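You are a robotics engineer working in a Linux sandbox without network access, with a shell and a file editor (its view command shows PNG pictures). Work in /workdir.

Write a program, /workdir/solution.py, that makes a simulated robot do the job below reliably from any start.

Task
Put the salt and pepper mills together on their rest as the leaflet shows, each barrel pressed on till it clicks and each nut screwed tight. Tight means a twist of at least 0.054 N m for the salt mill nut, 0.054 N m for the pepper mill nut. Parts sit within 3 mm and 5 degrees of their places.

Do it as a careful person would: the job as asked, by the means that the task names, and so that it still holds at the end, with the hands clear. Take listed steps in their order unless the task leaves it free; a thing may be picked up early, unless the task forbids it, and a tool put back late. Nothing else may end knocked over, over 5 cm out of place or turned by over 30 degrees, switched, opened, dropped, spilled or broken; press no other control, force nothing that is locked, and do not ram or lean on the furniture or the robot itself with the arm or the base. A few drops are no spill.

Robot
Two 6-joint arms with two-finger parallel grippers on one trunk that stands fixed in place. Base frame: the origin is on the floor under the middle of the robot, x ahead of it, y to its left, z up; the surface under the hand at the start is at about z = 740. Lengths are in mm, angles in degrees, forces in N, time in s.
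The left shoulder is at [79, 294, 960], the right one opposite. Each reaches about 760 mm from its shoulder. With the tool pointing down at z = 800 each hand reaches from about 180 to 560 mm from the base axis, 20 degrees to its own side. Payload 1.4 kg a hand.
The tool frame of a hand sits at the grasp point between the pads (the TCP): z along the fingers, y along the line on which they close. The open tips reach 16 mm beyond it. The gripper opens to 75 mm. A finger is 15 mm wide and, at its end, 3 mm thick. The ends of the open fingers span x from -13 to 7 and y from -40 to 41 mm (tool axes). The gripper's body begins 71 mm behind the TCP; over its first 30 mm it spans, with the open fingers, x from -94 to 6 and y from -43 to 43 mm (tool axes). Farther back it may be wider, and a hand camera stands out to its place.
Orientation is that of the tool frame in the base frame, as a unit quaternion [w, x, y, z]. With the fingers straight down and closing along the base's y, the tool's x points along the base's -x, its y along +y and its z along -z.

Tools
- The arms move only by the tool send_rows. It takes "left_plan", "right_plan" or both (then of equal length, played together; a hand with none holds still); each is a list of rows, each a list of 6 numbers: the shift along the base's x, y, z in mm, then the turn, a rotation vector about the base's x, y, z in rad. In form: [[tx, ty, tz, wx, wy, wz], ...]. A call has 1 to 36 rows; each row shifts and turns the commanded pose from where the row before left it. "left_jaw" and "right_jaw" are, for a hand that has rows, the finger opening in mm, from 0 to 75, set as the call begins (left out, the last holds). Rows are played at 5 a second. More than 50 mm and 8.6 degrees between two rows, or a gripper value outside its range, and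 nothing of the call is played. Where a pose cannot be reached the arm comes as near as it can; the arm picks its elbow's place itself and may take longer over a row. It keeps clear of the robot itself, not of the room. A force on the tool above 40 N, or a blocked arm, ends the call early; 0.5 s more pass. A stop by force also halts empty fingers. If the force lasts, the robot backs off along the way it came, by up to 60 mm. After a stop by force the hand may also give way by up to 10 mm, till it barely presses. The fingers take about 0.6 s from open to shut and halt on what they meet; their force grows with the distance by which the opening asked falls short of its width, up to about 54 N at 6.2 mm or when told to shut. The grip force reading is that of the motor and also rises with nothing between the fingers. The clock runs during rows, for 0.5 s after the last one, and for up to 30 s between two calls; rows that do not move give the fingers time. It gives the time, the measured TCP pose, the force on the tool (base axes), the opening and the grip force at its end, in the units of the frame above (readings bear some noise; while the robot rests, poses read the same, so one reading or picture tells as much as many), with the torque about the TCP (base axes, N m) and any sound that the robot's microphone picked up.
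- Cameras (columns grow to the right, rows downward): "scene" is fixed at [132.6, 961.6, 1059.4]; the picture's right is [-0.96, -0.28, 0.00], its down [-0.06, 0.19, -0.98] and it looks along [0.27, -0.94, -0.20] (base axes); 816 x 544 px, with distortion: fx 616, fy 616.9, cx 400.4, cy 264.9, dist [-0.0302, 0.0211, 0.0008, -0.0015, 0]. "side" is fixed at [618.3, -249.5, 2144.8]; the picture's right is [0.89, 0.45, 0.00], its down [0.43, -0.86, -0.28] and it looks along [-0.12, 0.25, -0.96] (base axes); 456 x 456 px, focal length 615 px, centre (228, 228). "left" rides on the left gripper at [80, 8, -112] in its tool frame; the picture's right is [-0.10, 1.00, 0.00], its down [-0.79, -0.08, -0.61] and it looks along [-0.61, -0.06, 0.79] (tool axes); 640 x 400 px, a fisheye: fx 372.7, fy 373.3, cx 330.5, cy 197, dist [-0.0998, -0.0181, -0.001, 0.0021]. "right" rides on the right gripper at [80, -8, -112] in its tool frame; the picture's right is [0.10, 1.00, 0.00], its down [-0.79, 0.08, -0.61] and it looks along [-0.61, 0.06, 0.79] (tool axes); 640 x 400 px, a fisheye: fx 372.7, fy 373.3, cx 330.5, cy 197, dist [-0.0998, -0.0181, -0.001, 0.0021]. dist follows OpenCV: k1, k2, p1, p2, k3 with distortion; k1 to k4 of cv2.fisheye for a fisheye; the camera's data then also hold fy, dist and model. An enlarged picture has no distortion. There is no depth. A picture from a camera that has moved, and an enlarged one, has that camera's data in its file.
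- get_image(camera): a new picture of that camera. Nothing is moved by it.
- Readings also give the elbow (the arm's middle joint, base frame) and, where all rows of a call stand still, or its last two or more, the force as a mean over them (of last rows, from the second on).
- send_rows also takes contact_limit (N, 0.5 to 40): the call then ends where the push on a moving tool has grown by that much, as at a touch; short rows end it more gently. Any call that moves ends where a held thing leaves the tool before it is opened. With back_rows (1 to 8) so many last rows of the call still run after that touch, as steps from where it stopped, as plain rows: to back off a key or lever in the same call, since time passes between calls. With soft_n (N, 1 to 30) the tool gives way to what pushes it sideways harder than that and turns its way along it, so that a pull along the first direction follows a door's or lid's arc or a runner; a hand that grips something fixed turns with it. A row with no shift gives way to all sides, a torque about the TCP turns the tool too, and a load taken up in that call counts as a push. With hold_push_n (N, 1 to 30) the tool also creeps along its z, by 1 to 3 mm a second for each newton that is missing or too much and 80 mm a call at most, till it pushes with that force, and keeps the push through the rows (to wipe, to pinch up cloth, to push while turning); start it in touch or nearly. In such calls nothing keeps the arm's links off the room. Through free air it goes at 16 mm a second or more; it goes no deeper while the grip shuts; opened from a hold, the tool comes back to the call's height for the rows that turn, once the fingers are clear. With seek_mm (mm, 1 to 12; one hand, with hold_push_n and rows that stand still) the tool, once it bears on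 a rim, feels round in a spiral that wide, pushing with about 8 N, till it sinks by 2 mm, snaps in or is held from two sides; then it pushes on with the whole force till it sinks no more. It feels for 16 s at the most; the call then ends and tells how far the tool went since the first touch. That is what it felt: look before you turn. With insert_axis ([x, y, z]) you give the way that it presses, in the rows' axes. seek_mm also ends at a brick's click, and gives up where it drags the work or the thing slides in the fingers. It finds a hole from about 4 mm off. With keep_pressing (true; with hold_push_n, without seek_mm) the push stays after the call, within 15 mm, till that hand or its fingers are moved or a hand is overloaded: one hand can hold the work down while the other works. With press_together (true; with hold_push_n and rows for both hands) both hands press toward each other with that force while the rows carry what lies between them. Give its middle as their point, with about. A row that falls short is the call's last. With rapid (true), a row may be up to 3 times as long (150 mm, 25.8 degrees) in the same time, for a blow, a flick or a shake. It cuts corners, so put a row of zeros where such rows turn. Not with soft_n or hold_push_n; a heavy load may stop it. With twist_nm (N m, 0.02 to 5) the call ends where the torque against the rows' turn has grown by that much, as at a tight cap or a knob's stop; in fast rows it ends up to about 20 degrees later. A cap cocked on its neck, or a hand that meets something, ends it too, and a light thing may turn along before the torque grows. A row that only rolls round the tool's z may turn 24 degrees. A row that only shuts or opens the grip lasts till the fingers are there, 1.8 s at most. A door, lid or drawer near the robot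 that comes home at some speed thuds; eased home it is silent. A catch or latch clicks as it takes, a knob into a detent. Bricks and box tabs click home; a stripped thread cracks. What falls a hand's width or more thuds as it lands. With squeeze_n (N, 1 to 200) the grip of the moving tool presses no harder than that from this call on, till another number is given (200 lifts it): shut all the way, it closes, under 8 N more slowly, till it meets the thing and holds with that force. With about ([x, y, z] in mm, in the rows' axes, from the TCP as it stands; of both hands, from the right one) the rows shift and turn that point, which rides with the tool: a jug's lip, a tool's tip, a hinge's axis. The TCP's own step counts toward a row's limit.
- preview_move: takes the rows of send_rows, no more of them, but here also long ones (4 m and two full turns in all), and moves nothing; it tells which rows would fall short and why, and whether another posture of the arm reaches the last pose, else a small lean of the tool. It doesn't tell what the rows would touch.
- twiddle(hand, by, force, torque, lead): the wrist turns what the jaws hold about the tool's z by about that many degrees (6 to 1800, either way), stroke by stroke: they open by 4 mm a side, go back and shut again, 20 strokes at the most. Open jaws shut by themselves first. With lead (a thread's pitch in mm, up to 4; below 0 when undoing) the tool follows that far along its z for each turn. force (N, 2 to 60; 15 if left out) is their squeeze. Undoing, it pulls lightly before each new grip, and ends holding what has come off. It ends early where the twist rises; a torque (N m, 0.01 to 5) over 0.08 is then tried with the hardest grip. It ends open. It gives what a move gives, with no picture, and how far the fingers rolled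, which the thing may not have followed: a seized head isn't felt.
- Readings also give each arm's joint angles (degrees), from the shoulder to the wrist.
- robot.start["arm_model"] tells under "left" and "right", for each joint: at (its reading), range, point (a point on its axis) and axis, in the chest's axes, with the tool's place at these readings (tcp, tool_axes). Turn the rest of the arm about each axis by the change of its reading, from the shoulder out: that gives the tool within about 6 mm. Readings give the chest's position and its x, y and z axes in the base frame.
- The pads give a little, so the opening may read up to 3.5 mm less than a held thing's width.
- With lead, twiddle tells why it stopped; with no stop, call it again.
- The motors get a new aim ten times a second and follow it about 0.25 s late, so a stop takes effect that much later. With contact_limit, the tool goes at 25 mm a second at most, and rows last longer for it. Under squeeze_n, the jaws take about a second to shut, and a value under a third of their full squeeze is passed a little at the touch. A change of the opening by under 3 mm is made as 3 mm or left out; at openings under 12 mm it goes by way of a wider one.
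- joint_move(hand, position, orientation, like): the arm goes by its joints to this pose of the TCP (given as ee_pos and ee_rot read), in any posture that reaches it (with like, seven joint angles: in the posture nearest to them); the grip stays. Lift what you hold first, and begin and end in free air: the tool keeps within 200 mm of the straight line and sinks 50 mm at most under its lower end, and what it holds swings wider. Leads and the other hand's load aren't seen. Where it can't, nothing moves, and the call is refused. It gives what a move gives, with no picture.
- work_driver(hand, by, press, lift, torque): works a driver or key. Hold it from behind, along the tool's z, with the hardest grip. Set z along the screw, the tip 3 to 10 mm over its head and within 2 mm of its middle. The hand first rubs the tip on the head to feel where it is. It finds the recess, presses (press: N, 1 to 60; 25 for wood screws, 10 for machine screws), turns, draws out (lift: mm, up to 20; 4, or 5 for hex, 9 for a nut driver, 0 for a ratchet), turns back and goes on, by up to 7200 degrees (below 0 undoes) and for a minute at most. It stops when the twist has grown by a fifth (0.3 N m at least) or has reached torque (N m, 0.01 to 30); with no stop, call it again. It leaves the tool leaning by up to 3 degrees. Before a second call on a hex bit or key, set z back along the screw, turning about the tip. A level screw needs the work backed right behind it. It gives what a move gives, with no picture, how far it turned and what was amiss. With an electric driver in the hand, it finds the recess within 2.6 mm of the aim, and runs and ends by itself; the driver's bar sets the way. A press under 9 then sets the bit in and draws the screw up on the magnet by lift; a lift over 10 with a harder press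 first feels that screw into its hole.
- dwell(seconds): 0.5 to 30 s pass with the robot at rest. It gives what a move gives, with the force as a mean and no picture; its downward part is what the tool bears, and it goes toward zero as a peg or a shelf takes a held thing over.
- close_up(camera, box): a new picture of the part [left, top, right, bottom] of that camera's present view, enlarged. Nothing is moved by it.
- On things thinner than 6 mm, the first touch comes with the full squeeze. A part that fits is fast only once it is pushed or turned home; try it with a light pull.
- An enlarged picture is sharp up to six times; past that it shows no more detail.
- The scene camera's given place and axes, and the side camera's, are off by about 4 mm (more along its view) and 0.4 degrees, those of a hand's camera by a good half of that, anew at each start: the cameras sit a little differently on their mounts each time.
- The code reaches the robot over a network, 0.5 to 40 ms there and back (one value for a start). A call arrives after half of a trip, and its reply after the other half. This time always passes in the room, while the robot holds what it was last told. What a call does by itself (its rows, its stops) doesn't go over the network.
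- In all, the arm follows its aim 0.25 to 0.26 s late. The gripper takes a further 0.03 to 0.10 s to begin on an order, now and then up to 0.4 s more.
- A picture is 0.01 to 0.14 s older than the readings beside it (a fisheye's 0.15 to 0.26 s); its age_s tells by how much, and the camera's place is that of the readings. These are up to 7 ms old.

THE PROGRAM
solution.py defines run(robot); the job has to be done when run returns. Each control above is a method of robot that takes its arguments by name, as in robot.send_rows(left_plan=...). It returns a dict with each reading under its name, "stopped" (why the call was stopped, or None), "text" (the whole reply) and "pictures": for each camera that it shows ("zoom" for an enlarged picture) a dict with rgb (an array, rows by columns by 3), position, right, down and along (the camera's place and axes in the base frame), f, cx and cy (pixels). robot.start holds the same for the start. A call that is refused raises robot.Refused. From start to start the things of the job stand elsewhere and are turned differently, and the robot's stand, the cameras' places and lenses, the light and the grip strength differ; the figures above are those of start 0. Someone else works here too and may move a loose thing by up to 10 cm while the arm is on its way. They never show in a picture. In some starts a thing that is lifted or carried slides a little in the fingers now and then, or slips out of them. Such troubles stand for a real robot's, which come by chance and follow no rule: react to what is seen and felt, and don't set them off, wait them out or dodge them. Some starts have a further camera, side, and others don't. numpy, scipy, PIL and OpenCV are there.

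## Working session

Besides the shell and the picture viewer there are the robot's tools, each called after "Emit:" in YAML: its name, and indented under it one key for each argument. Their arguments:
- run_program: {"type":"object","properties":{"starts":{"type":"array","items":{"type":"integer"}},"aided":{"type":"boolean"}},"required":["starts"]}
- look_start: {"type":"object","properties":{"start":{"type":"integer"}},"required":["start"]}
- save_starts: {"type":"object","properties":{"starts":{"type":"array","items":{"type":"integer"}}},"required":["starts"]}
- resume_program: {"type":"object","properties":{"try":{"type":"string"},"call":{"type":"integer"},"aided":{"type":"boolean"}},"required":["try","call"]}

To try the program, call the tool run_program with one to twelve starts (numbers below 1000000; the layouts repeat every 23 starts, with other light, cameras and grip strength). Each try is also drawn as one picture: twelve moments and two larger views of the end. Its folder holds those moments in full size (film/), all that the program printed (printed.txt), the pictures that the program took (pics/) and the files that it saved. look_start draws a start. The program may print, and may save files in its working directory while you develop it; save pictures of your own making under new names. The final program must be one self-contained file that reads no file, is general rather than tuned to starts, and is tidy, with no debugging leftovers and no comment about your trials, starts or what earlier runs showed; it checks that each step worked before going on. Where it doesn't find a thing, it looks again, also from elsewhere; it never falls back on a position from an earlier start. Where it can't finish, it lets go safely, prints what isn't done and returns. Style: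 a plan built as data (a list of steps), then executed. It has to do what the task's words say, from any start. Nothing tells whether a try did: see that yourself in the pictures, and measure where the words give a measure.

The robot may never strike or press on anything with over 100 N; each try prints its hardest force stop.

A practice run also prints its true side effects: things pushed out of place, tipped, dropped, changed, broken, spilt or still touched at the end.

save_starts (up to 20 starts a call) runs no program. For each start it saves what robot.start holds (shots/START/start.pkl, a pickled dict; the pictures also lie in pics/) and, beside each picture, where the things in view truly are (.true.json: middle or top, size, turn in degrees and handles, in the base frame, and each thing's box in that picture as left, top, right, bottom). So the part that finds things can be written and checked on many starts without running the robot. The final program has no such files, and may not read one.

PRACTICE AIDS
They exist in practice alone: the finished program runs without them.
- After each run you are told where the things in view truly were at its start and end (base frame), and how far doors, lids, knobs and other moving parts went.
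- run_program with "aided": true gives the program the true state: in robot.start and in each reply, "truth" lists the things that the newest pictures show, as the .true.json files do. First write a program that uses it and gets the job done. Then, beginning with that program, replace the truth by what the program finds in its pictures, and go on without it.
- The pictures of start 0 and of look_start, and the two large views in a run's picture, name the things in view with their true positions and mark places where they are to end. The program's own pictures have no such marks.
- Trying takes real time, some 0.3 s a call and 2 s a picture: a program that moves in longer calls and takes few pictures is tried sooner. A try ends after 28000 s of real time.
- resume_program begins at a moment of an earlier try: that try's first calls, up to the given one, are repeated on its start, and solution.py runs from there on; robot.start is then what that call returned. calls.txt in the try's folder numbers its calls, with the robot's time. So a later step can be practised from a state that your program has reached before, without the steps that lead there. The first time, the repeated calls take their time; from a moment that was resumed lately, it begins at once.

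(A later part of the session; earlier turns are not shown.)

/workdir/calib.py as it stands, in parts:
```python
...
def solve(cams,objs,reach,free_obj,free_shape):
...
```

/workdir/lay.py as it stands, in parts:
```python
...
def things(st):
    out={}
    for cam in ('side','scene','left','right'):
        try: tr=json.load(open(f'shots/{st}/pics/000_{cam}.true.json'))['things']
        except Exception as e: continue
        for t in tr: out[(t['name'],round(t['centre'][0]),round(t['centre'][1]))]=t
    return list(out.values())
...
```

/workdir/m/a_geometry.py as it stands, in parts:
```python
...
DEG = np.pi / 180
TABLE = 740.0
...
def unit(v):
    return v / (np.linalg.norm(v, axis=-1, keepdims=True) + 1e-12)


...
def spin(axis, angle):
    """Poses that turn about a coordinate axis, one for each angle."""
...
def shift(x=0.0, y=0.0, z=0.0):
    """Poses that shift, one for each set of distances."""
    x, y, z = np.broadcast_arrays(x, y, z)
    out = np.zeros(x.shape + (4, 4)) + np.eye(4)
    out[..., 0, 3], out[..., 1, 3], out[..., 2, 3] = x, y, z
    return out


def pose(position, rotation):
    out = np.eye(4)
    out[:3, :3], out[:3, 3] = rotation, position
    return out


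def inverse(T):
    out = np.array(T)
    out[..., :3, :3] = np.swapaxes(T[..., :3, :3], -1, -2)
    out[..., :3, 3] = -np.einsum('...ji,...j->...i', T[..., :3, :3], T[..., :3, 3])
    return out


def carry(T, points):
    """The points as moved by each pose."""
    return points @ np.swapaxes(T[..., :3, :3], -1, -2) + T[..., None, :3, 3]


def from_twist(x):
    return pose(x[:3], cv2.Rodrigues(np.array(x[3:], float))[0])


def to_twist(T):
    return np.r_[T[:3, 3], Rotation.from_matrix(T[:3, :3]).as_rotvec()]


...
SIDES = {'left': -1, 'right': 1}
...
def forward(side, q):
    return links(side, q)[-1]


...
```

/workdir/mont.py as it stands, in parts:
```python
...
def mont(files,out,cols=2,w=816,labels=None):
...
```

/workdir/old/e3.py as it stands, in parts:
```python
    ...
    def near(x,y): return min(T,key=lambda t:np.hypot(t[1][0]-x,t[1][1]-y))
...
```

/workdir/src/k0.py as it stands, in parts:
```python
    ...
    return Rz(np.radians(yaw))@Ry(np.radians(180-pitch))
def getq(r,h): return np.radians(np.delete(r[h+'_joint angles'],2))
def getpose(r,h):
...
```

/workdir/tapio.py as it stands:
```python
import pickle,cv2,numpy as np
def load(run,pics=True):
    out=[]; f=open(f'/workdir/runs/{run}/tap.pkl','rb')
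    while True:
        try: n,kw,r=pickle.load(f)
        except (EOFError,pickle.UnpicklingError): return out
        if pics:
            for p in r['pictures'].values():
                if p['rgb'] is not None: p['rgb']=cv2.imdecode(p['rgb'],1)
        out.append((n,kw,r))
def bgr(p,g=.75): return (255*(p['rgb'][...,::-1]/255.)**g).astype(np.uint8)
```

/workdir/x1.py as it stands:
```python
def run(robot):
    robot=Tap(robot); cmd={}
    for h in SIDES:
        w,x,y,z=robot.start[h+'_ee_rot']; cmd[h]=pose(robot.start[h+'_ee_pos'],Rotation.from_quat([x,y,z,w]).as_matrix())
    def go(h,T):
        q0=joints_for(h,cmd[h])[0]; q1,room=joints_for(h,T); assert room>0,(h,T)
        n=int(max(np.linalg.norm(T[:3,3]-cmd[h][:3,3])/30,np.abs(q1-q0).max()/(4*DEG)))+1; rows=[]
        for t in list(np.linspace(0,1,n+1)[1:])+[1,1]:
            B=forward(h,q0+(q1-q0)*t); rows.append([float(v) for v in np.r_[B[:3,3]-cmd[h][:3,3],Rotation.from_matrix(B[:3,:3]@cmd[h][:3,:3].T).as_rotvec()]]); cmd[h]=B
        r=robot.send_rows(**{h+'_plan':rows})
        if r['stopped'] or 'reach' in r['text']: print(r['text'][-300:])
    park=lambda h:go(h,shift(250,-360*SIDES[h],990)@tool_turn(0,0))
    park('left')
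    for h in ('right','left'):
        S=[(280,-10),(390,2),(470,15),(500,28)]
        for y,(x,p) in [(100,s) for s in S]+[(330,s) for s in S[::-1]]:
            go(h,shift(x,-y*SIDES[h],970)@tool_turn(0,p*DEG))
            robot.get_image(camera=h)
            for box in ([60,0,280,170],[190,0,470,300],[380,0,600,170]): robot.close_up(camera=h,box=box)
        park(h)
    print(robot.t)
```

View /workdir/pics/m.png

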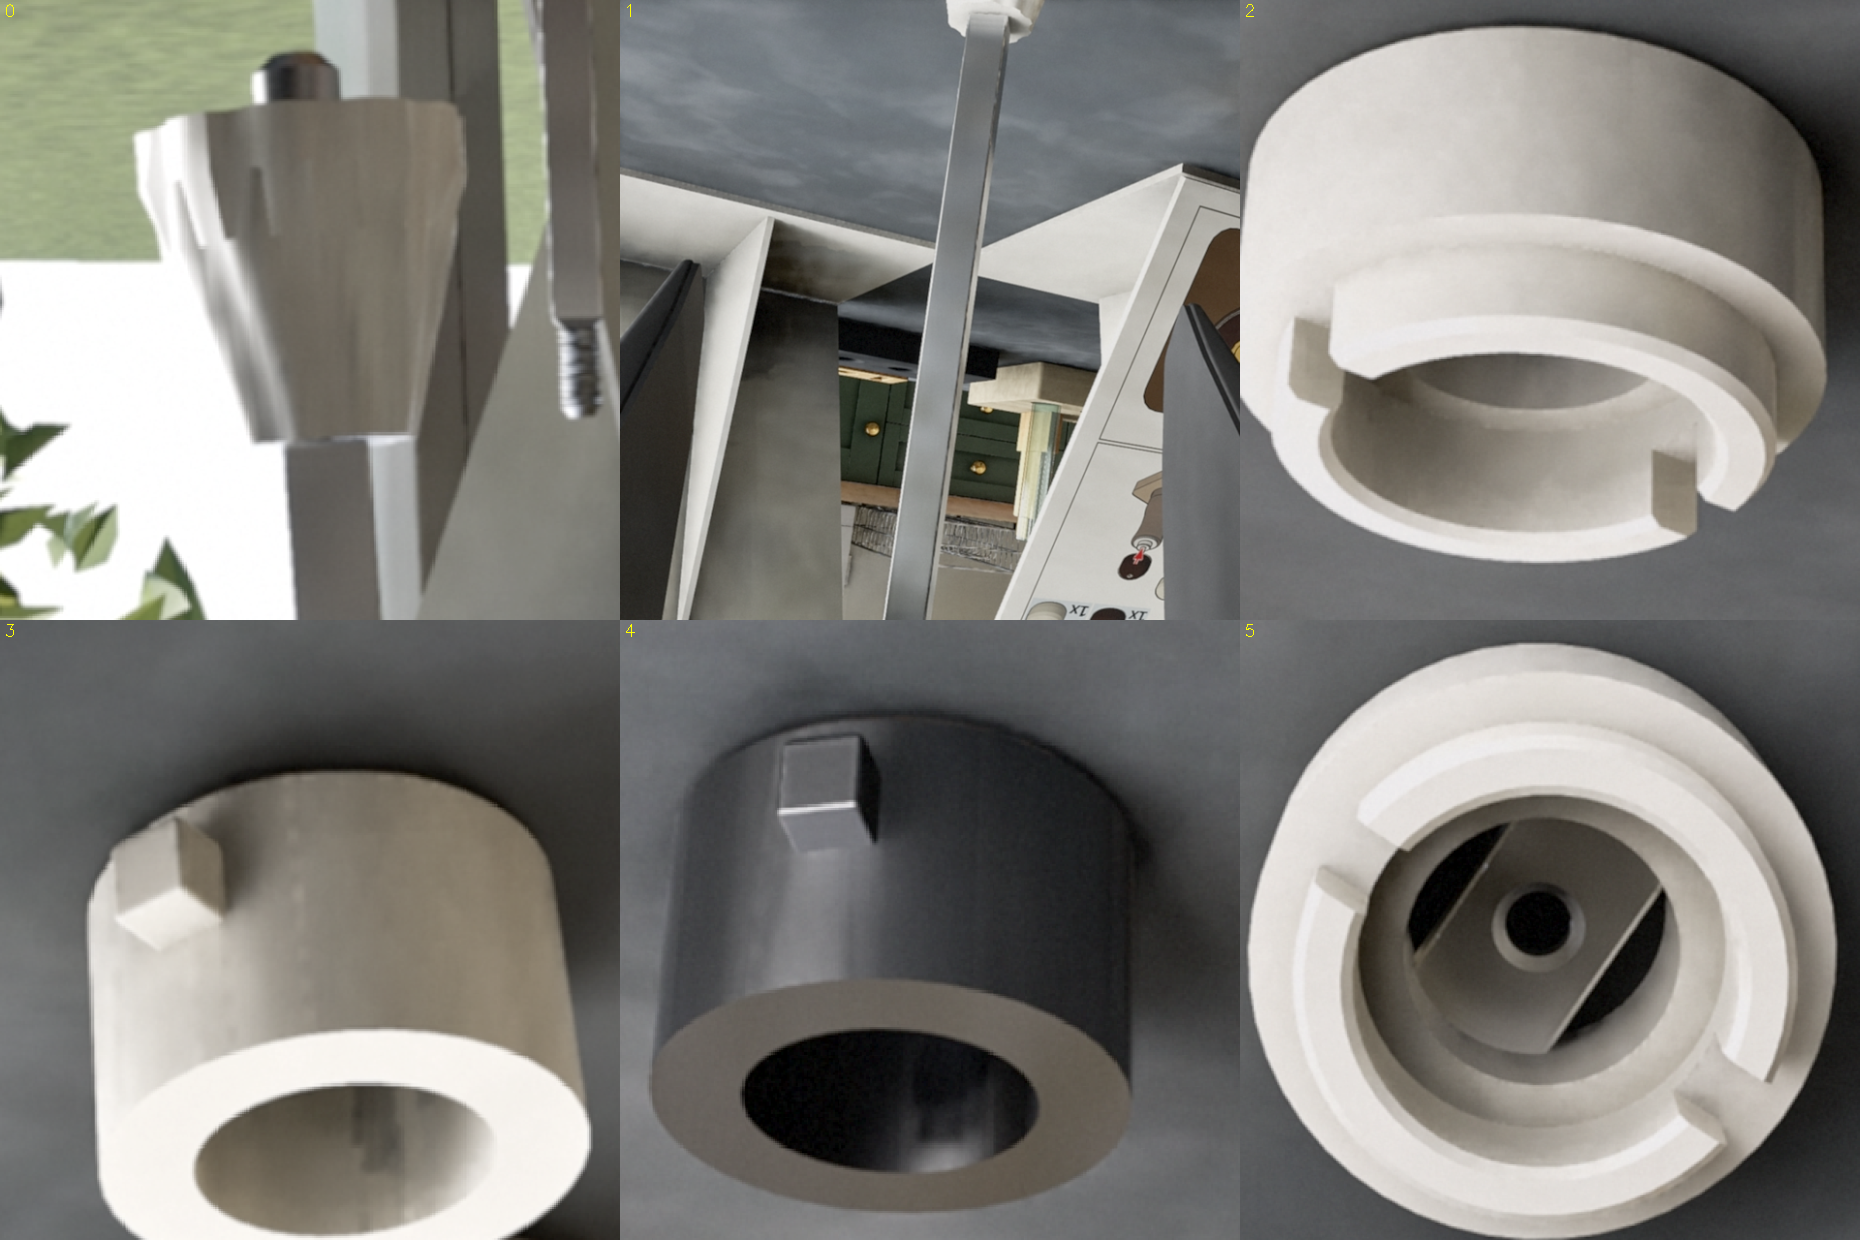

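```bash
cd /workdir && cat > m/b_shapes.py <<'E'
from a_geometry import *


# ---------------------------------------------------------------- shapes of the things

Edges = namedtuple('Edges', 'points tangents')


def pick_edges(edges, chosen):
    return Edges(edges.points[chosen], edges.tangents[chosen])


def join_edges(parts):
    return Edges(*(np.concatenate(field) for field in zip(*parts)))


def moved_edges(T, edges):
    return Edges(carry(T, edges.points), edges.tangents @ np.swapaxes(T[..., :3, :3], -1, -2))


def polyline(corners, step=1.0):
    """Edge samples along straight lines from corner to corner."""
    parts = []
    for a, b in itertools.pairwise(np.array(corners, float)):
        count = max(1, round(np.linalg.norm(b - a) / step))
        parts.append(Edges(a + (b - a) * ((np.arange(count) + 0.5) / count)[:, None], np.tile(unit(b - a), (count, 1))))
    return join_edges(parts)


def arc(centre, radius, step, start=0.0, sweep=2 * np.pi):
    count = max(3, round(radius * sweep / step))
    a = start + sweep * (np.arange(count) + 0.5) / count
    return Edges(centre + radius * np.c_[np.cos(a), np.sin(a), 0 * a], np.c_[-np.sin(a), np.cos(a), 0 * a])


def box_corners(low, high):
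    return np.array(list(itertools.product(*zip(low, high))), float)


def box_edges(low, high, eye, step=1.0):
    """The edges of a box that border on a face turned to the eye."""
    parts = []
    for a, b in itertools.combinations(box_corners(low, high), 2):
        shared = a == b
        if shared.sum() == 2 and (shared & np.where(a == low, eye < a, eye > a)).any():
            parts.append(polyline([a, b], step))
    return join_edges(parts)


class Hull:
    """The convex hull of some points, as a thing that hides others."""

    def __init__(self, points):
        self.planes = np.unique(np.round(ConvexHull(points).equations, 4), axis=0)

    def hides(self, eye, points, grow=-0.1):
        slope = (points - eye) @ self.planes[:, :3].T
        slope[np.abs(slope) < 1e-9] = 1e-9
        cut = (grow - self.planes[:, :3] @ eye - self.planes[:, 3]) / slope
        return np.where(slope < 0, cut, 0).max(1) < np.where(slope > 0, cut, 1).min(1).clip(None, 1)


class Block:
    """A box with the lines that mark it out in a picture."""
    round = False
    key_period = None

    def __init__(self, low, high, lines, period):
        self.low, self.high = np.array(low, float), np.array(high, float)
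        self.lines, self.period = join_edges(lines), period
        self.corners = box_corners(low, high)
        self.centre = self.corners.mean(0)
        self.hides = Hull(self.corners).hides

    def edges(self, eye, key=None):
        return self.lines

    def distance(self, points):
        beyond = np.maximum(self.low - points, points - self.high)
        return np.linalg.norm(np.maximum(beyond, 0), axis=-1) + np.minimum(beyond.max(-1), 0)


class Lathe:
    """A turned part, given by its section as (radius, height) corners, counter-clockwise.

    A keyed part also has features that repeat every key_period round its axis; key(eye) gives their edges.
    The bands (radius, bottom, top) are the cylinders that the hand has to keep clear of.
    """
    round = True

    def __init__(self, section, key=None, key_period=None, bands=None):
        self.section = np.array(section, float)
        self.key, self.key_period = key, key_period
        self.radius, self.height = self.section.max(0)
        self.bands = bands or [(self.radius, 0, self.height)]
        self.corners = box_corners((-self.radius, -self.radius, 0), (self.radius, self.radius, self.height))
        self.centre = self.corners.mean(0)
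        self.sides = np.roll(self.section, -1, 0) - self.section
        self.normals = unit(self.sides[:, ::-1] * [1, -1])
        self.sharp = (self.normals * np.roll(self.normals, 1, 0)).sum(1) < 0.85
        step = min(1.5, self.radius / 10)
        self.side_of, self.part_of = self._spread(np.linalg.norm(self.sides, axis=1) / step)
        self.corner_of, turn = self._spread(self.section[:, 0] * 2 * np.pi / step)
        self.angle_of = 2 * np.pi * turn
        self.solid = np.zeros((int(self.height * 10) + 21, int(self.radius * 10) + 11), np.uint8)
        cv2.fillPoly(self.solid, [np.round((self.section + [0, 1]) * 10).astype(np.int32)], 1)
        self.solid = cv2.erode(self.solid, np.ones((3, 3), np.uint8))

    @staticmethod
    def _spread(counts):
        counts = np.ceil(counts).astype(int)
        return np.repeat(np.arange(len(counts)), counts), np.concatenate([(np.arange(n) + 0.5) / max(n, 1) for n in counts])

    def hides(self, eye, points):
        ray = unit(eye - points)
        a = np.maximum((ray[:, :2] ** 2).sum(1), 1e-6)
        b = (ray[:, :2] * points[:, :2]).sum(1) / a
        half = np.sqrt(np.maximum(b ** 2 - ((points[:, :2] ** 2).sum(1) - self.radius ** 2) / a, 0))
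        ends = np.sort((np.array([0, self.height]) - points[:, 2:]) / (ray[:, 2:] + 1e-9), axis=1)
        first, last = np.maximum(np.maximum(-b - half, ends[:, 0]), 0.5), np.minimum(-b + half, ends[:, 1])
        X = points[:, None] + ray[:, None] * (first[:, None] + (last - first)[:, None] * np.linspace(0, 1, 24) ** 1.5)[..., None]
        rows = np.clip(X[..., 2] * 10 + 10.5, 0, self.solid.shape[0] - 1).astype(int)
        columns = np.minimum(np.hypot(X[..., 0], X[..., 1]) * 10 + 0.5, self.solid.shape[1] - 1).astype(int)
        return (last > first) & self.solid[rows, columns].any(1)

    def turned_edges(self, eye):
        """The outline and the creases of the turned body, hidden or not."""
        out, bearing = np.hypot(eye[0], eye[1]), np.arctan2(eye[1], eye[0])
        at = self.section[self.side_of] + self.sides[self.side_of] * self.part_of[:, None]
        normal = self.normals[self.side_of]
        cosine = (at[:, 0] * normal[:, 0] - normal[:, 1] * (eye[2] - at[:, 1])) / (normal[:, 0] * out + 1e-9)
        grazed = (np.abs(cosine) < 1) & (normal[:, 0] > 0)
        along = unit(self.sides[self.side_of[grazed]])
        parts = []
        for sign in (1, -1):
            a = bearing + sign * np.arccos(cosine[grazed])
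            parts.append(Edges(*(np.c_[v[:, 0] * np.cos(a), v[:, 0] * np.sin(a), v[:, 1]] for v in (at[grazed], along))))
        at = self.section[self.corner_of]
        to_eye = np.c_[out * np.cos(self.angle_of - bearing) - at[:, 0], eye[2] - at[:, 1]]
        after, before = ((to_eye * self.normals[self.corner_of - k]).sum(1) > 0 for k in (0, 1))
        shown = (after != before) | (self.sharp[self.corner_of] & after)
        at, a = at[shown], self.angle_of[shown]
        parts.append(Edges(np.c_[at[:, 0] * np.cos(a), at[:, 0] * np.sin(a), at[:, 1]], np.c_[-np.sin(a), np.cos(a), 0 * a]))
        return join_edges(parts)

    def edges(self, eye, key=None):
        edges = self.turned_edges(eye)
        return pick_edges(edges, ~self.hides(eye, edges.points))

    def key_edges(self, eye, angle):
        turns = spin(2, angle + np.arange(0, 2 * np.pi - 0.01, self.key_period))
        return join_edges([moved_edges(T, self.key(self, eye @ T[:3, :3])) for T in turns])

    def distance(self, points):
        out, best = np.hypot(points[..., 0], points[..., 1]), np.inf
        for radius, bottom, top in self.bands:
            a, b = out - radius, np.maximum(bottom - points[..., 2], points[..., 2] - top)
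            best = np.minimum(best, np.hypot(np.maximum(a, 0), np.maximum(b, 0)) + np.minimum(np.maximum(a, b), 0))
        return best


class Shaft(Lathe):
    """The shaft: turned at both ends, with a square bar between them."""

    def edges(self, eye, key=None):
        edges = super().edges(eye)
        if key is None:
            return edges
        z = edges.points[:, 2]
        return join_edges([pick_edges(edges, (z < BAR_BOTTOM - 0.1) | (z > BAR_TOP + 0.1)), self.key_edges(eye, key)])


def slot_edges(shape, eye):
    """The walls of a slot in the foot's spigot."""
    parts = []
    for y in (-SLOT / 2, SLOT / 2):
        parts.append(polyline([(18, y, 28), (21.3, y, 28)], 0.4))
        if eye[1] * y < y * y:
            parts.append(polyline([(17, y, 20), (22.3, y, 20)], 0.8))
        for x in (17, 22.3):
            if eye[1] * y < y * y or (eye[0] > x) == (x > 20):
                parts.append(polyline([(x, y, 20), (x, y, 27)], 0.8))
    edges = join_edges(parts)
    return pick_edges(edges, ~shape.hides(eye, edges.points + 6 * unit(eye - edges.points)))


def lug_edges(shape, eye):
    edges = box_edges((16.9, -LUG / 2, LUG_BOTTOM), (LUG_OUT, LUG / 2, LUG_TOP), eye, 0.5)
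    return pick_edges(edges, ~shape.hides(eye, edges.points))


def square_hole_edges(shape, eye):
    return polyline([(SQUARE / 2, -SQUARE / 2, 36), (SQUARE / 2, SQUARE / 2, 36)], 0.4)


def bar_edges(shape, eye):
    a = BAR / 2
    edges = join_edges([polyline([(a, a, BAR_BOTTOM), (a, a, BAR_TOP)], 1.1), polyline([(a, -a, BAR_TOP), (a, a, BAR_TOP)], 1.1)])
    return pick_edges(edges, np.full(len(edges.points), eye[0] > a or eye[1] > a))


def rest_lines():
    lines = [arc((x + dx, y, 20), radius, 2.0) for x in (-50, 50) for dx, y, radius in ((0, 9.5, 28.15), (-28, -36, 8))]
    for sign in (-1, 1):
        lines.append(polyline([(sign * 100, -39, 20), (sign * 100, 39, 20)], 2.5))
        lines.append(polyline([(-87, sign * 52, 20), (87, sign * 52, 20)], 2.5))
    for k, (x, y) in enumerate(((1, 1), (-1, 1), (-1, -1), (1, -1))):
        lines.append(arc((87.6 * x, 39.6 * y, 20), 12.4, 2.5, k * np.pi / 2, np.pi / 2))
    return lines


def rectangle(a, b, z, step):
    return polyline([(a, b, z), (-a, b, z), (-a, -b, z), (a, -b, z), (a, b, z)], step)


SLOT, LUG, LUG_BOTTOM, LUG_TOP, LUG_OUT, SQUARE = 6.0, 5.0, 8.0, 15.0, 21.5, 7.2
BAR, BAR_BOTTOM, BAR_TOP = 6.0, 28.0, 138.0
SHAPES = {
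    'rest': Block((-100, -52, 0), (100, 52, 20), rest_lines(), 2 * np.pi),
    'holder': Block((-60, -24, 0), (60, 24, 16), [rectangle(60, 24, 16, 2.0)], np.pi),
    'foot': Lathe([(12.3, 0), (26.2, 0), (27, 0.8), (27, 20), (22.5, 20), (22.5, 27), (21.5, 28), (18.25, 28), (17.25, 27),
                   (17.25, 12), (12.3, 12)], slot_edges, np.pi, [(27, 0, 20), (22.5, 20, 28)]),
    'shaft': Shaft([(0, 0), (2.2, 0), (3, 0.8), (3, 4), (11, 4), (11, 9), (5.5, 28), (3.6, BAR_BOTTOM), (3.6, BAR_TOP),
                    (2.4, BAR_TOP), (2.4, 149.3), (1.7, 150), (0, 150)], bar_edges, np.pi / 2, [(11, 4, 28), (4.2, 0, 150)]),
    'ring': Lathe([(13, 0), (16.2, 0), (17, 0.8), (17, 22), (10.5, 22), (10.5, 14), (12.3, 0.8)], lug_edges, np.pi,
                  [(17, 0, 22), (LUG_OUT, LUG_BOTTOM, LUG_TOP)]),
    'sleeve': Lathe([(5.5, 0), (7.5, 0), (7.5, 22), (5.5, 22), (4.5, 21), (4.5, 1)]),
    'barrel': Lathe([(23.8, 0), (27, 0), (27, 12), (25.8, 20), (24, 28), (22.9, 36), (22.2, 44), (22.05, 52), (22.5, 60),
                     (23.4, 68), (24.8, 76), (25.5, 81), (25, 84), (16, 84), (16, 60), (17.3, 10), (23.8, 10)],
                    bands=[(27, 0, 24), (24, 24, 72), (25.5, 72, 84)]),
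    'collar': Lathe([(6, 0), (14.2, 0), (15, 0.8), (15, 7), (21, 7), (21, 10), (12, 10), (12, 18), (11, 19), (4.5, 19),
                     (4.5, 1.5)], bands=[(21, 0, 10), (12, 10, 19)]),
    'head': Lathe([(0, 0), (24, 0), (25.2, 3), (25.7, 7), (25.9, 12), (26, 17), (25.35, 22), (23.9, 26), (21.55, 29),
                   (18.8, 32), (11, 34.7), (6, 35.7), (0, 36)], square_hole_edges, np.pi / 2),
    'nut': Lathe([(0, 0), (7.3, 0), (7.3, 3), (9.8, 5), (9.8, 15), (7, 18), (0, 18)]),
}
E
cat > m/c_vision.py <<'E'
from b_shapes import *


# ---------------------------------------------------------------- pictures and model fitting

FINGER_HULLS = [Hull([(x, y, z) for x, z, thick in outline for y in (0, thick)]) for outline in (
    ((4, 15, 3), (-6, 15, 3), (5, -14, 8.5), (-32, -14, 5)),
    ((5, -14, 8.5), (-32, -14, 5), (5, -55, 26), (6, -72, 26), (-70, -58, 22), (-70, -72, 26)))]
PALM_HULL = Hull(box_corners((-94, -48, -101), (6, 48, -65)))
Fit = namedtuple('Fit', 'pose support samples information')


def hand_hides(eye, points, opening, grow):
    """Which points the hand hides from the eye, all in tool axes."""
    hidden = PALM_HULL.hides(eye, points, grow)
    for mirror, hull in itertools.product(([1, 1, 1], [1, -1, 1]), FINGER_HULLS):
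        hidden |= hull.hides(eye * mirror - [0, opening / 2, 0], points * mirror - [0, opening / 2, 0], grow)
    return hidden


def thinned(edges, count):
    return pick_edges(edges, np.linspace(0, len(edges.points) - 1, count).astype(int))


def sample(image, pixels):
    flat = pixels.reshape(-1, 2).astype(np.float32)
    grid = np.resize(flat, (len(flat) // 1024 + 1, 1024, 2))
    values = cv2.remap(image, grid, None, cv2.INTER_LINEAR, borderMode=cv2.BORDER_REPLICATE)
    return values.reshape(-1, image.shape[2])[:len(flat)].reshape(pixels.shape[:-1] + (-1,))


class View:
    """An enlarged picture, with its edges as a field of doubled angles at several scales."""

    def __init__(self, picture):
        self.rgb = picture['rgb']
        self.f, self.centre = picture['f'], np.array([picture['cx'], picture['cy']]) - 0.5
        self.size = np.array(self.rgb.shape[1::-1])
        self.image = cv2.GaussianBlur((self.rgb.astype(np.float32) / 255 + 0.01) ** 0.7, (0, 0), 0.8)
        gx, gy = (cv2.Sobel(self.image, -1, *order, scale=1 / 8) for order in ((1, 0), (0, 1)))
        doubled = np.dstack([(gx * gx - gy * gy).sum(2), 2 * (gx * gy).sum(2)])
        power = np.hypot(doubled[..., 0], doubled[..., 1])
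        self.floor = max(0.009, 3.5 * np.sqrt(np.percentile(power[::4, ::4], 35)))
        crest = cv2.Canny((gx * 8000).astype(np.int16), (gy * 8000).astype(np.int16), 16, 16, L2gradient=True) > 0
        self.fields = {'crest': doubled * (crest / (power + self.floor ** 2))[..., None].astype(np.float32)}

    def field(self, level):
        if level not in self.fields:
            pooled = cv2.resize(self.fields['crest'], None, fx=0.5 ** level, fy=0.5 ** level, interpolation=cv2.INTER_AREA)
            pooled = cv2.GaussianBlur(pooled, (0, 0), 0.9) * np.float32(2.4 * 2 ** level)
            self.fields[level] = pooled / np.maximum(np.hypot(pooled[..., :1], pooled[..., 1:]), 1)
        return self.fields[level]

    def project(self, points):
        return points[..., :2] / np.maximum(points[..., 2:], 1) * self.f + self.centre

    def rays(self, pixels):
        return np.concatenate([(pixels - self.centre) / self.f, np.ones(pixels.shape[:-1] + (1,))], -1)

    def holds(self, pixels, margin=4):
        return ((pixels > margin) & (pixels < self.size - 1 - margin)).all(-1)

    def agreement(self, edges, level):
        """How well the picture bears out each edge sample (camera axes), from 0 to 1, and its pixel."""
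        P, T = edges
        pixels = self.project(P)
        tx, ty = T[..., 0] * P[..., 2] - P[..., 0] * T[..., 2], T[..., 1] * P[..., 2] - P[..., 1] * T[..., 2]
        seen = sample(self.field(level), (pixels + 0.5) * 0.5 ** level - 0.5)
        along = np.maximum((seen[..., 0] * (ty * ty - tx * tx) - seen[..., 1] * 2 * tx * ty) / (tx * tx + ty * ty + 1e-9), 0)
        return along ** 2 / (np.hypot(seen[..., 0], seen[..., 1]) + 1e-3), pixels

    def match(self, edges, reach):
        """The nearest edge across each sample: its weight, its offset in pixels, and the sample's plane."""
        P, T = edges
        pixels, plane = self.project(P), unit(np.cross(T, P))
        normal = unit(plane[:, :2])
        tangent = normal[:, ::-1] * [1, -1]
        offsets = np.arange(-int(reach) - 3, int(reach) + 4)
        strip = sample(self.image, pixels[:, None, None] + offsets[:, None, None] * normal[:, None, None]
                       + np.array([-1.5, 0, 1.5])[:, None] * tangent[:, None, None])
        across = ((strip[:, 2:] - strip[:, :-2]).mean(2) ** 2).sum(-1) / 4
        along = ((strip[:, 1:-1, 2] - strip[:, 1:-1, 0]) ** 2).sum(-1) / 9
        quality = across / (across + self.floor ** 2 + 6 * along)
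        slope = np.sqrt(across)
        peak = (slope[:, 1:-1] >= slope[:, :-2]) & (slope[:, 1:-1] > slope[:, 2:])
        merit = peak * quality[:, 1:-1] * slope[:, 1:-1] ** 0.3 * np.exp(-0.5 * (offsets[2:-2] / (0.6 * reach)) ** 2)
        i, j = np.arange(len(P)), merit.argmax(1)
        a, b, c = slope[i, j], slope[i, j + 1], slope[i, j + 2]
        offset = offsets[j + 2] + np.clip(0.5 * (a - c) / np.minimum(a - 2 * b + c, -1e-9), -0.5, 0.5)
        return (merit[i, j] > 0) * quality[i, j + 1] * self.holds(pixels), offset, plane


def normal_motion(view, T, edges, plane):
    """Pixels that each edge sample (in the thing's axes) moves across itself for a twist of the thing."""
    pixels_a_mm = view.f / carry(T, edges.points)[:, 2] / np.linalg.norm(plane[:, :2], axis=1)
    own = plane @ T[:3, :3]
    return np.c_[own, np.cross(edges.points, own)] * pixels_a_mm[:, None]


def twisted(T, twists):
    out = shift(*twists[:, :3].T)
    out[:, :3, :3] = Rotation.from_rotvec(twists[:, 3:]).as_matrix()
    return T @ out


def grid(*axes):
    return np.stack(np.meshgrid(*axes, indexing='ij'), -1).reshape(-1, len(axes))


def best_apart(places, scores, gap, count):
    """Indices of the best scores whose places keep at least the gap between them."""
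    chosen, free = [], np.ones(len(scores), bool)
    while free.any() and len(chosen) < count:
        chosen.append(np.where(free, scores, -np.inf).argmax())
        free &= np.abs(places - places[chosen[-1]]).max(1) > gap
    return chosen


def search(view, T, root, edges):
    """Likely poses within a Gaussian prior about T; the columns of root are its axes."""
    seen = moved_edges(T, edges)
    motion = normal_motion(view, T, edges, unit(np.cross(seen.tangents, seen.points))) @ root
    _, spread, axes = np.linalg.svd(motion / np.sqrt(len(motion)), full_matrices=False)
    spread, basis = np.maximum(spread, 1e-3), root @ axes.T
    level = 1
    while level < 5 and np.prod(2 * np.floor(3.5 * spread / 2 ** level) + 1) > 4000:
        level += 1
    places, reach = np.zeros((1, 6)), 3.5 * spread
    for level in range(level, 0, -1):
        steps = np.minimum(np.floor(reach / 2 ** level), 20)
        places = (places[:, None] + grid(*(np.arange(-n, n + 1) * 2 ** level for n in steps))).reshape(-1, 6)
        odds = ((places / spread) ** 2).sum(1)
        places, odds = places[odds < 20], odds[odds < 20]
        agreement, pixels = view.agreement(moved_edges(twisted(T, places / spread @ basis.T), thinned(edges, 100)), level)
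        scores = (agreement * view.holds(pixels)).mean(1) - 0.008 * odds
        places = places[best_apart(places, scores, 1.5 * 2 ** level, 5 if level > 1 else 3)]
        reach = np.minimum(3.5 * spread, 2 ** (level - 1))
    return twisted(T, places / spread @ basis.T)


def refine(view, T, prior, root, edges_at):
    """Gauss-Newton on the edges from the pose T, held to the Gaussian prior."""
    for step, reach in enumerate((4, 4, 3, 2.5, 2, 2)):
        if step in (0, 3):
            edges = edges_at(T)
        if len(edges.points) < 12:
            return None
        weight, offset, plane = view.match(moved_edges(T, edges), reach)
        motion = normal_motion(view, T, edges, plane)
        support = (weight / (1 + (offset / 1.2) ** 4)).mean()
        weight = weight / (1 + (2.5 * offset / reach) ** 2) ** 2 / 0.7 ** 2
        information = motion.T @ (motion * weight[:, None])
        off = to_twist(inverse(prior) @ T)
        pull = motion.T @ (weight * offset) + information @ off
        T = prior @ from_twist(root @ np.linalg.solve(root.T @ information @ root + np.eye(6), root.T @ pull))
    return Fit(T, support, len(edges.points), (information, pull))


def fit(view, prior, covariance, edges_at):
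    """The best pose of a thing in camera axes, given a prior and its visible edges for any pose."""
    values, vectors = np.linalg.eigh(covariance)
    root = vectors * np.sqrt(np.maximum(values, 1e-12))
    edges = edges_at(prior)
    if len(edges.points) < 12:
        return None
    fits = [refine(view, T, prior, root, edges_at) for T in search(view, prior, root, edges)]

    def merit(found):
        return found.support - 0.008 * (np.linalg.solve(root, to_twist(inverse(prior) @ found.pose)) ** 2).sum()

    return max(filter(None, fits), key=merit, default=None)


class Template:
    """A shape's edges from every direction, to try many poses at once."""

    def __init__(self, shape):
        self.shape = shape
        angles = np.arange(0, 181, 5) * DEG if shape.round else [0.0]
        views = [thinned(shape.edges(shape.centre + 400 * np.array([np.sin(a), 0, np.cos(a)])), 120) for a in angles]
        self.edges = Edges(*(np.array(field, np.float32) for field in zip(*views)))

    def scores(self, view, open_view, poses, level, every):
        """The mean agreement for each pose in camera axes; what the picture cannot show counts a little."""
        which = np.zeros(len(poses), int)
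        if self.shape.round:
            eye = unit(inverse(poses)[:, :3, 3] - self.shape.centre)
            which = np.round(np.arccos(eye[:, 2]) / (5 * DEG)).astype(int)
            poses = poses @ spin(2, np.arctan2(eye[:, 1], eye[:, 0]))
        edges = Edges(*(field[:, every // 2::every][which] for field in self.edges))
        agreement, pixels = view.agreement(moved_edges(poses.astype(np.float32), edges), level)
        cells = np.clip(pixels / 8, 0, np.array(open_view.shape[::-1]) - 1).astype(int)
        return np.where(view.holds(pixels) & open_view[cells[..., 1], cells[..., 0]], agreement, 0.15).mean(1)


def detect(view, camera, open_view, template, resting, spots, count):
    """The best (score, pose) for a shape that lies on the table as resting says.

    spots(step) gives the places on the table to try; open_view marks the 8 px cells that show the table.
    """
    shape, from_base = template.shape, inverse(camera)
    size = np.ptp(shape.corners, axis=0)
    period = shape.period if not shape.round else 2 * np.pi * (abs(resting[2, 2]) < 0.5)
    anywhere = spots(20)
    if not len(anywhere):
        return []
    pixels_a_mm = view.f / np.percentile(carry(from_base, np.c_[anywhere, np.full(len(anywhere), TABLE)])[:, 2], 30)
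    level = int(np.clip(np.log2(pixels_a_mm * np.sort(size)[1] / 6), 1, 4))
    step = 1.2 * 2 ** level / pixels_a_mm
    turns = max(1, round(period * size.max() / 2.5 / step))
    turn_step = period / turns
    places = spots(step)
    places = np.c_[np.repeat(places, turns, 0), np.tile(np.arange(turns) * turn_step, len(places))]

    def poses(at):
        return shift(at[:, 0], at[:, 1], TABLE) @ spin(2, at[:, 2]) @ resting

    def rate(at, level, every):
        return np.concatenate([template.scores(view, open_view, from_base @ poses(part), level, every)
                               for part in np.array_split(at, len(at) // 8000 + 1)])

    if not len(places):
        return []
    places = places[np.argsort(-rate(places, level, 6))[:1500]]
    places = places[best_apart(places / [step, step, turn_step + 1e-9], rate(places, level, 2), 1.5, 6 * count)]
    around = grid([-1, 0, 1], [-1, 0, 1], [-1, 0, 1] if period else [0])
    for _ in range(level + 1):
        step, turn_step, level = step / 2, turn_step / 2, max(level - 1, 1)
        trials = places[:, None] + around * [step, step, turn_step]
        scores = rate(trials.reshape(-1, 3), level, 1).reshape(len(places), -1)
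        places, scores = trials[np.arange(len(places)), scores.argmax(1)], scores.max(1)
    return [(scores[i], poses(places)[i]) for i in best_apart(places[:, :2], scores, size.min() / 2, count)]
E
cat > t_det.py <<'E'
import sys,time; sys.path.insert(0,'m')
from c_vision import *
from tapio import *; from lay import things; from mont import mont
np.set_printoptions(precision=2,suppress=True,linewidth=200)
def mount(side):
    m=SIDES[side]; R=spin(2,-0.1*m)@spin(1,-37.7*DEG)@spin(2,np.pi/2); return shift(79.5,-7.9*m,-112.5)@R
TP={k:Template(s) for k,s in SHAPES.items() if k!='shaft'}
REST={k:np.eye(4) for k in TP}; REST['barrel']=shift(z=26.3)@spin(1,91.2*DEG)@shift(z=-42)
run=sys.argv[1]; L=load(run); tr=things(int(run.split('start')[1])); out=[]
for n,kw,r in L:
    if n=='get_image': last=r; side=kw['camera']
    if n!='close_up' or kw['box'][0]!=190: continue
    t0=time.time(); p=r['pictures']['zoom']; v=View(p); tool=forward(side,np.delete(last[side+'_joint angles'],2)*DEG); cam=tool@mount(side)
    if not out: print(cam[:3],p['right'],p['down'],p['along'],p['position'])
    px=grid(np.arange(80)*8+4.,np.arange(80)*8+4.)[:,::-1]; M=mount(side)
    ov=~hand_hides(M[:3,3],carry(M,v.rays(px)*300),75,3).reshape(80,80)
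    busy=cv2.blur((np.hypot(*v.fields['crest'].transpose(2,0,1))>.5).astype(np.float32),(41,41))
    def spots(step):
        g=grid(np.arange(170,820,step),np.arange(-600,550,step)); X=carry(inverse(cam),np.c_[g,0*g[:,0]+750]); u=v.project(X); ok=v.holds(u,10)&(X[:,2]<600); g,u=g[ok],u[ok].astype(int)
        return g[ov[u[:,1]//8,u[:,0]//8]]
    im=bgr(p).copy(); s=''
    for k in TP:
        t1=time.time(); D=detect(v,cam,ov,TP[k],REST[k],spots,3); s+=f' {k}[{time.time()-t1:.1f}]'
        for sc,T in D:
            c=carry(T,SHAPES[k].centre[None])[0]; near=min(tr,key=lambda t:np.linalg.norm(c[:2]-t['centre'][:2])); d=np.linalg.norm(c[:2]-near['centre'][:2]); good=near['name'].endswith(k) and d<30
            if sc>.3: s+=f" {sc:.2f}{'*' if good else ''}"
            if sc>.4:
                Mo=inverse(cam)@T
                for u in v.project(carry(Mo,SHAPES[k].edges(inverse(Mo)[:3,3]).points))[::2]: cv2.circle(im,tuple(u.astype(int)),1,(0,255,0) if good else (0,0,255),-1)
                cv2.putText(im,f'{k[:3]}{sc:.2f}',tuple(v.project(carry(Mo,np.zeros((1,3))))[0].astype(int)+[-20,-20+12*list(TP).index(k)]),0,.6,(0,255,255),1)
    print(round(v.floor,3),s,flush=True); out.append(im)
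mont([out[i] for i in (0,1,2,5,6,7,8,9,10,12,13,14)],'pics/m.png',4,490)
E
OMP_NUM_THREADS=1 python3 t_det.py 014_start10
```

```text
Traceback (most recent call last):
  File "/workdir/t_det.py", line 13, in <module>
    t0=time.time(); p=r['pictures']['zoom']; v=View(p); tool=forward(side,np.delete(last[side+'_joint angles'],2)*DEG); cam=tool@mount(side)
                                                                                    ~~~~^^^^^^^^^^^^^^^^^^^^^^
KeyError: 'right_joint angles'
```

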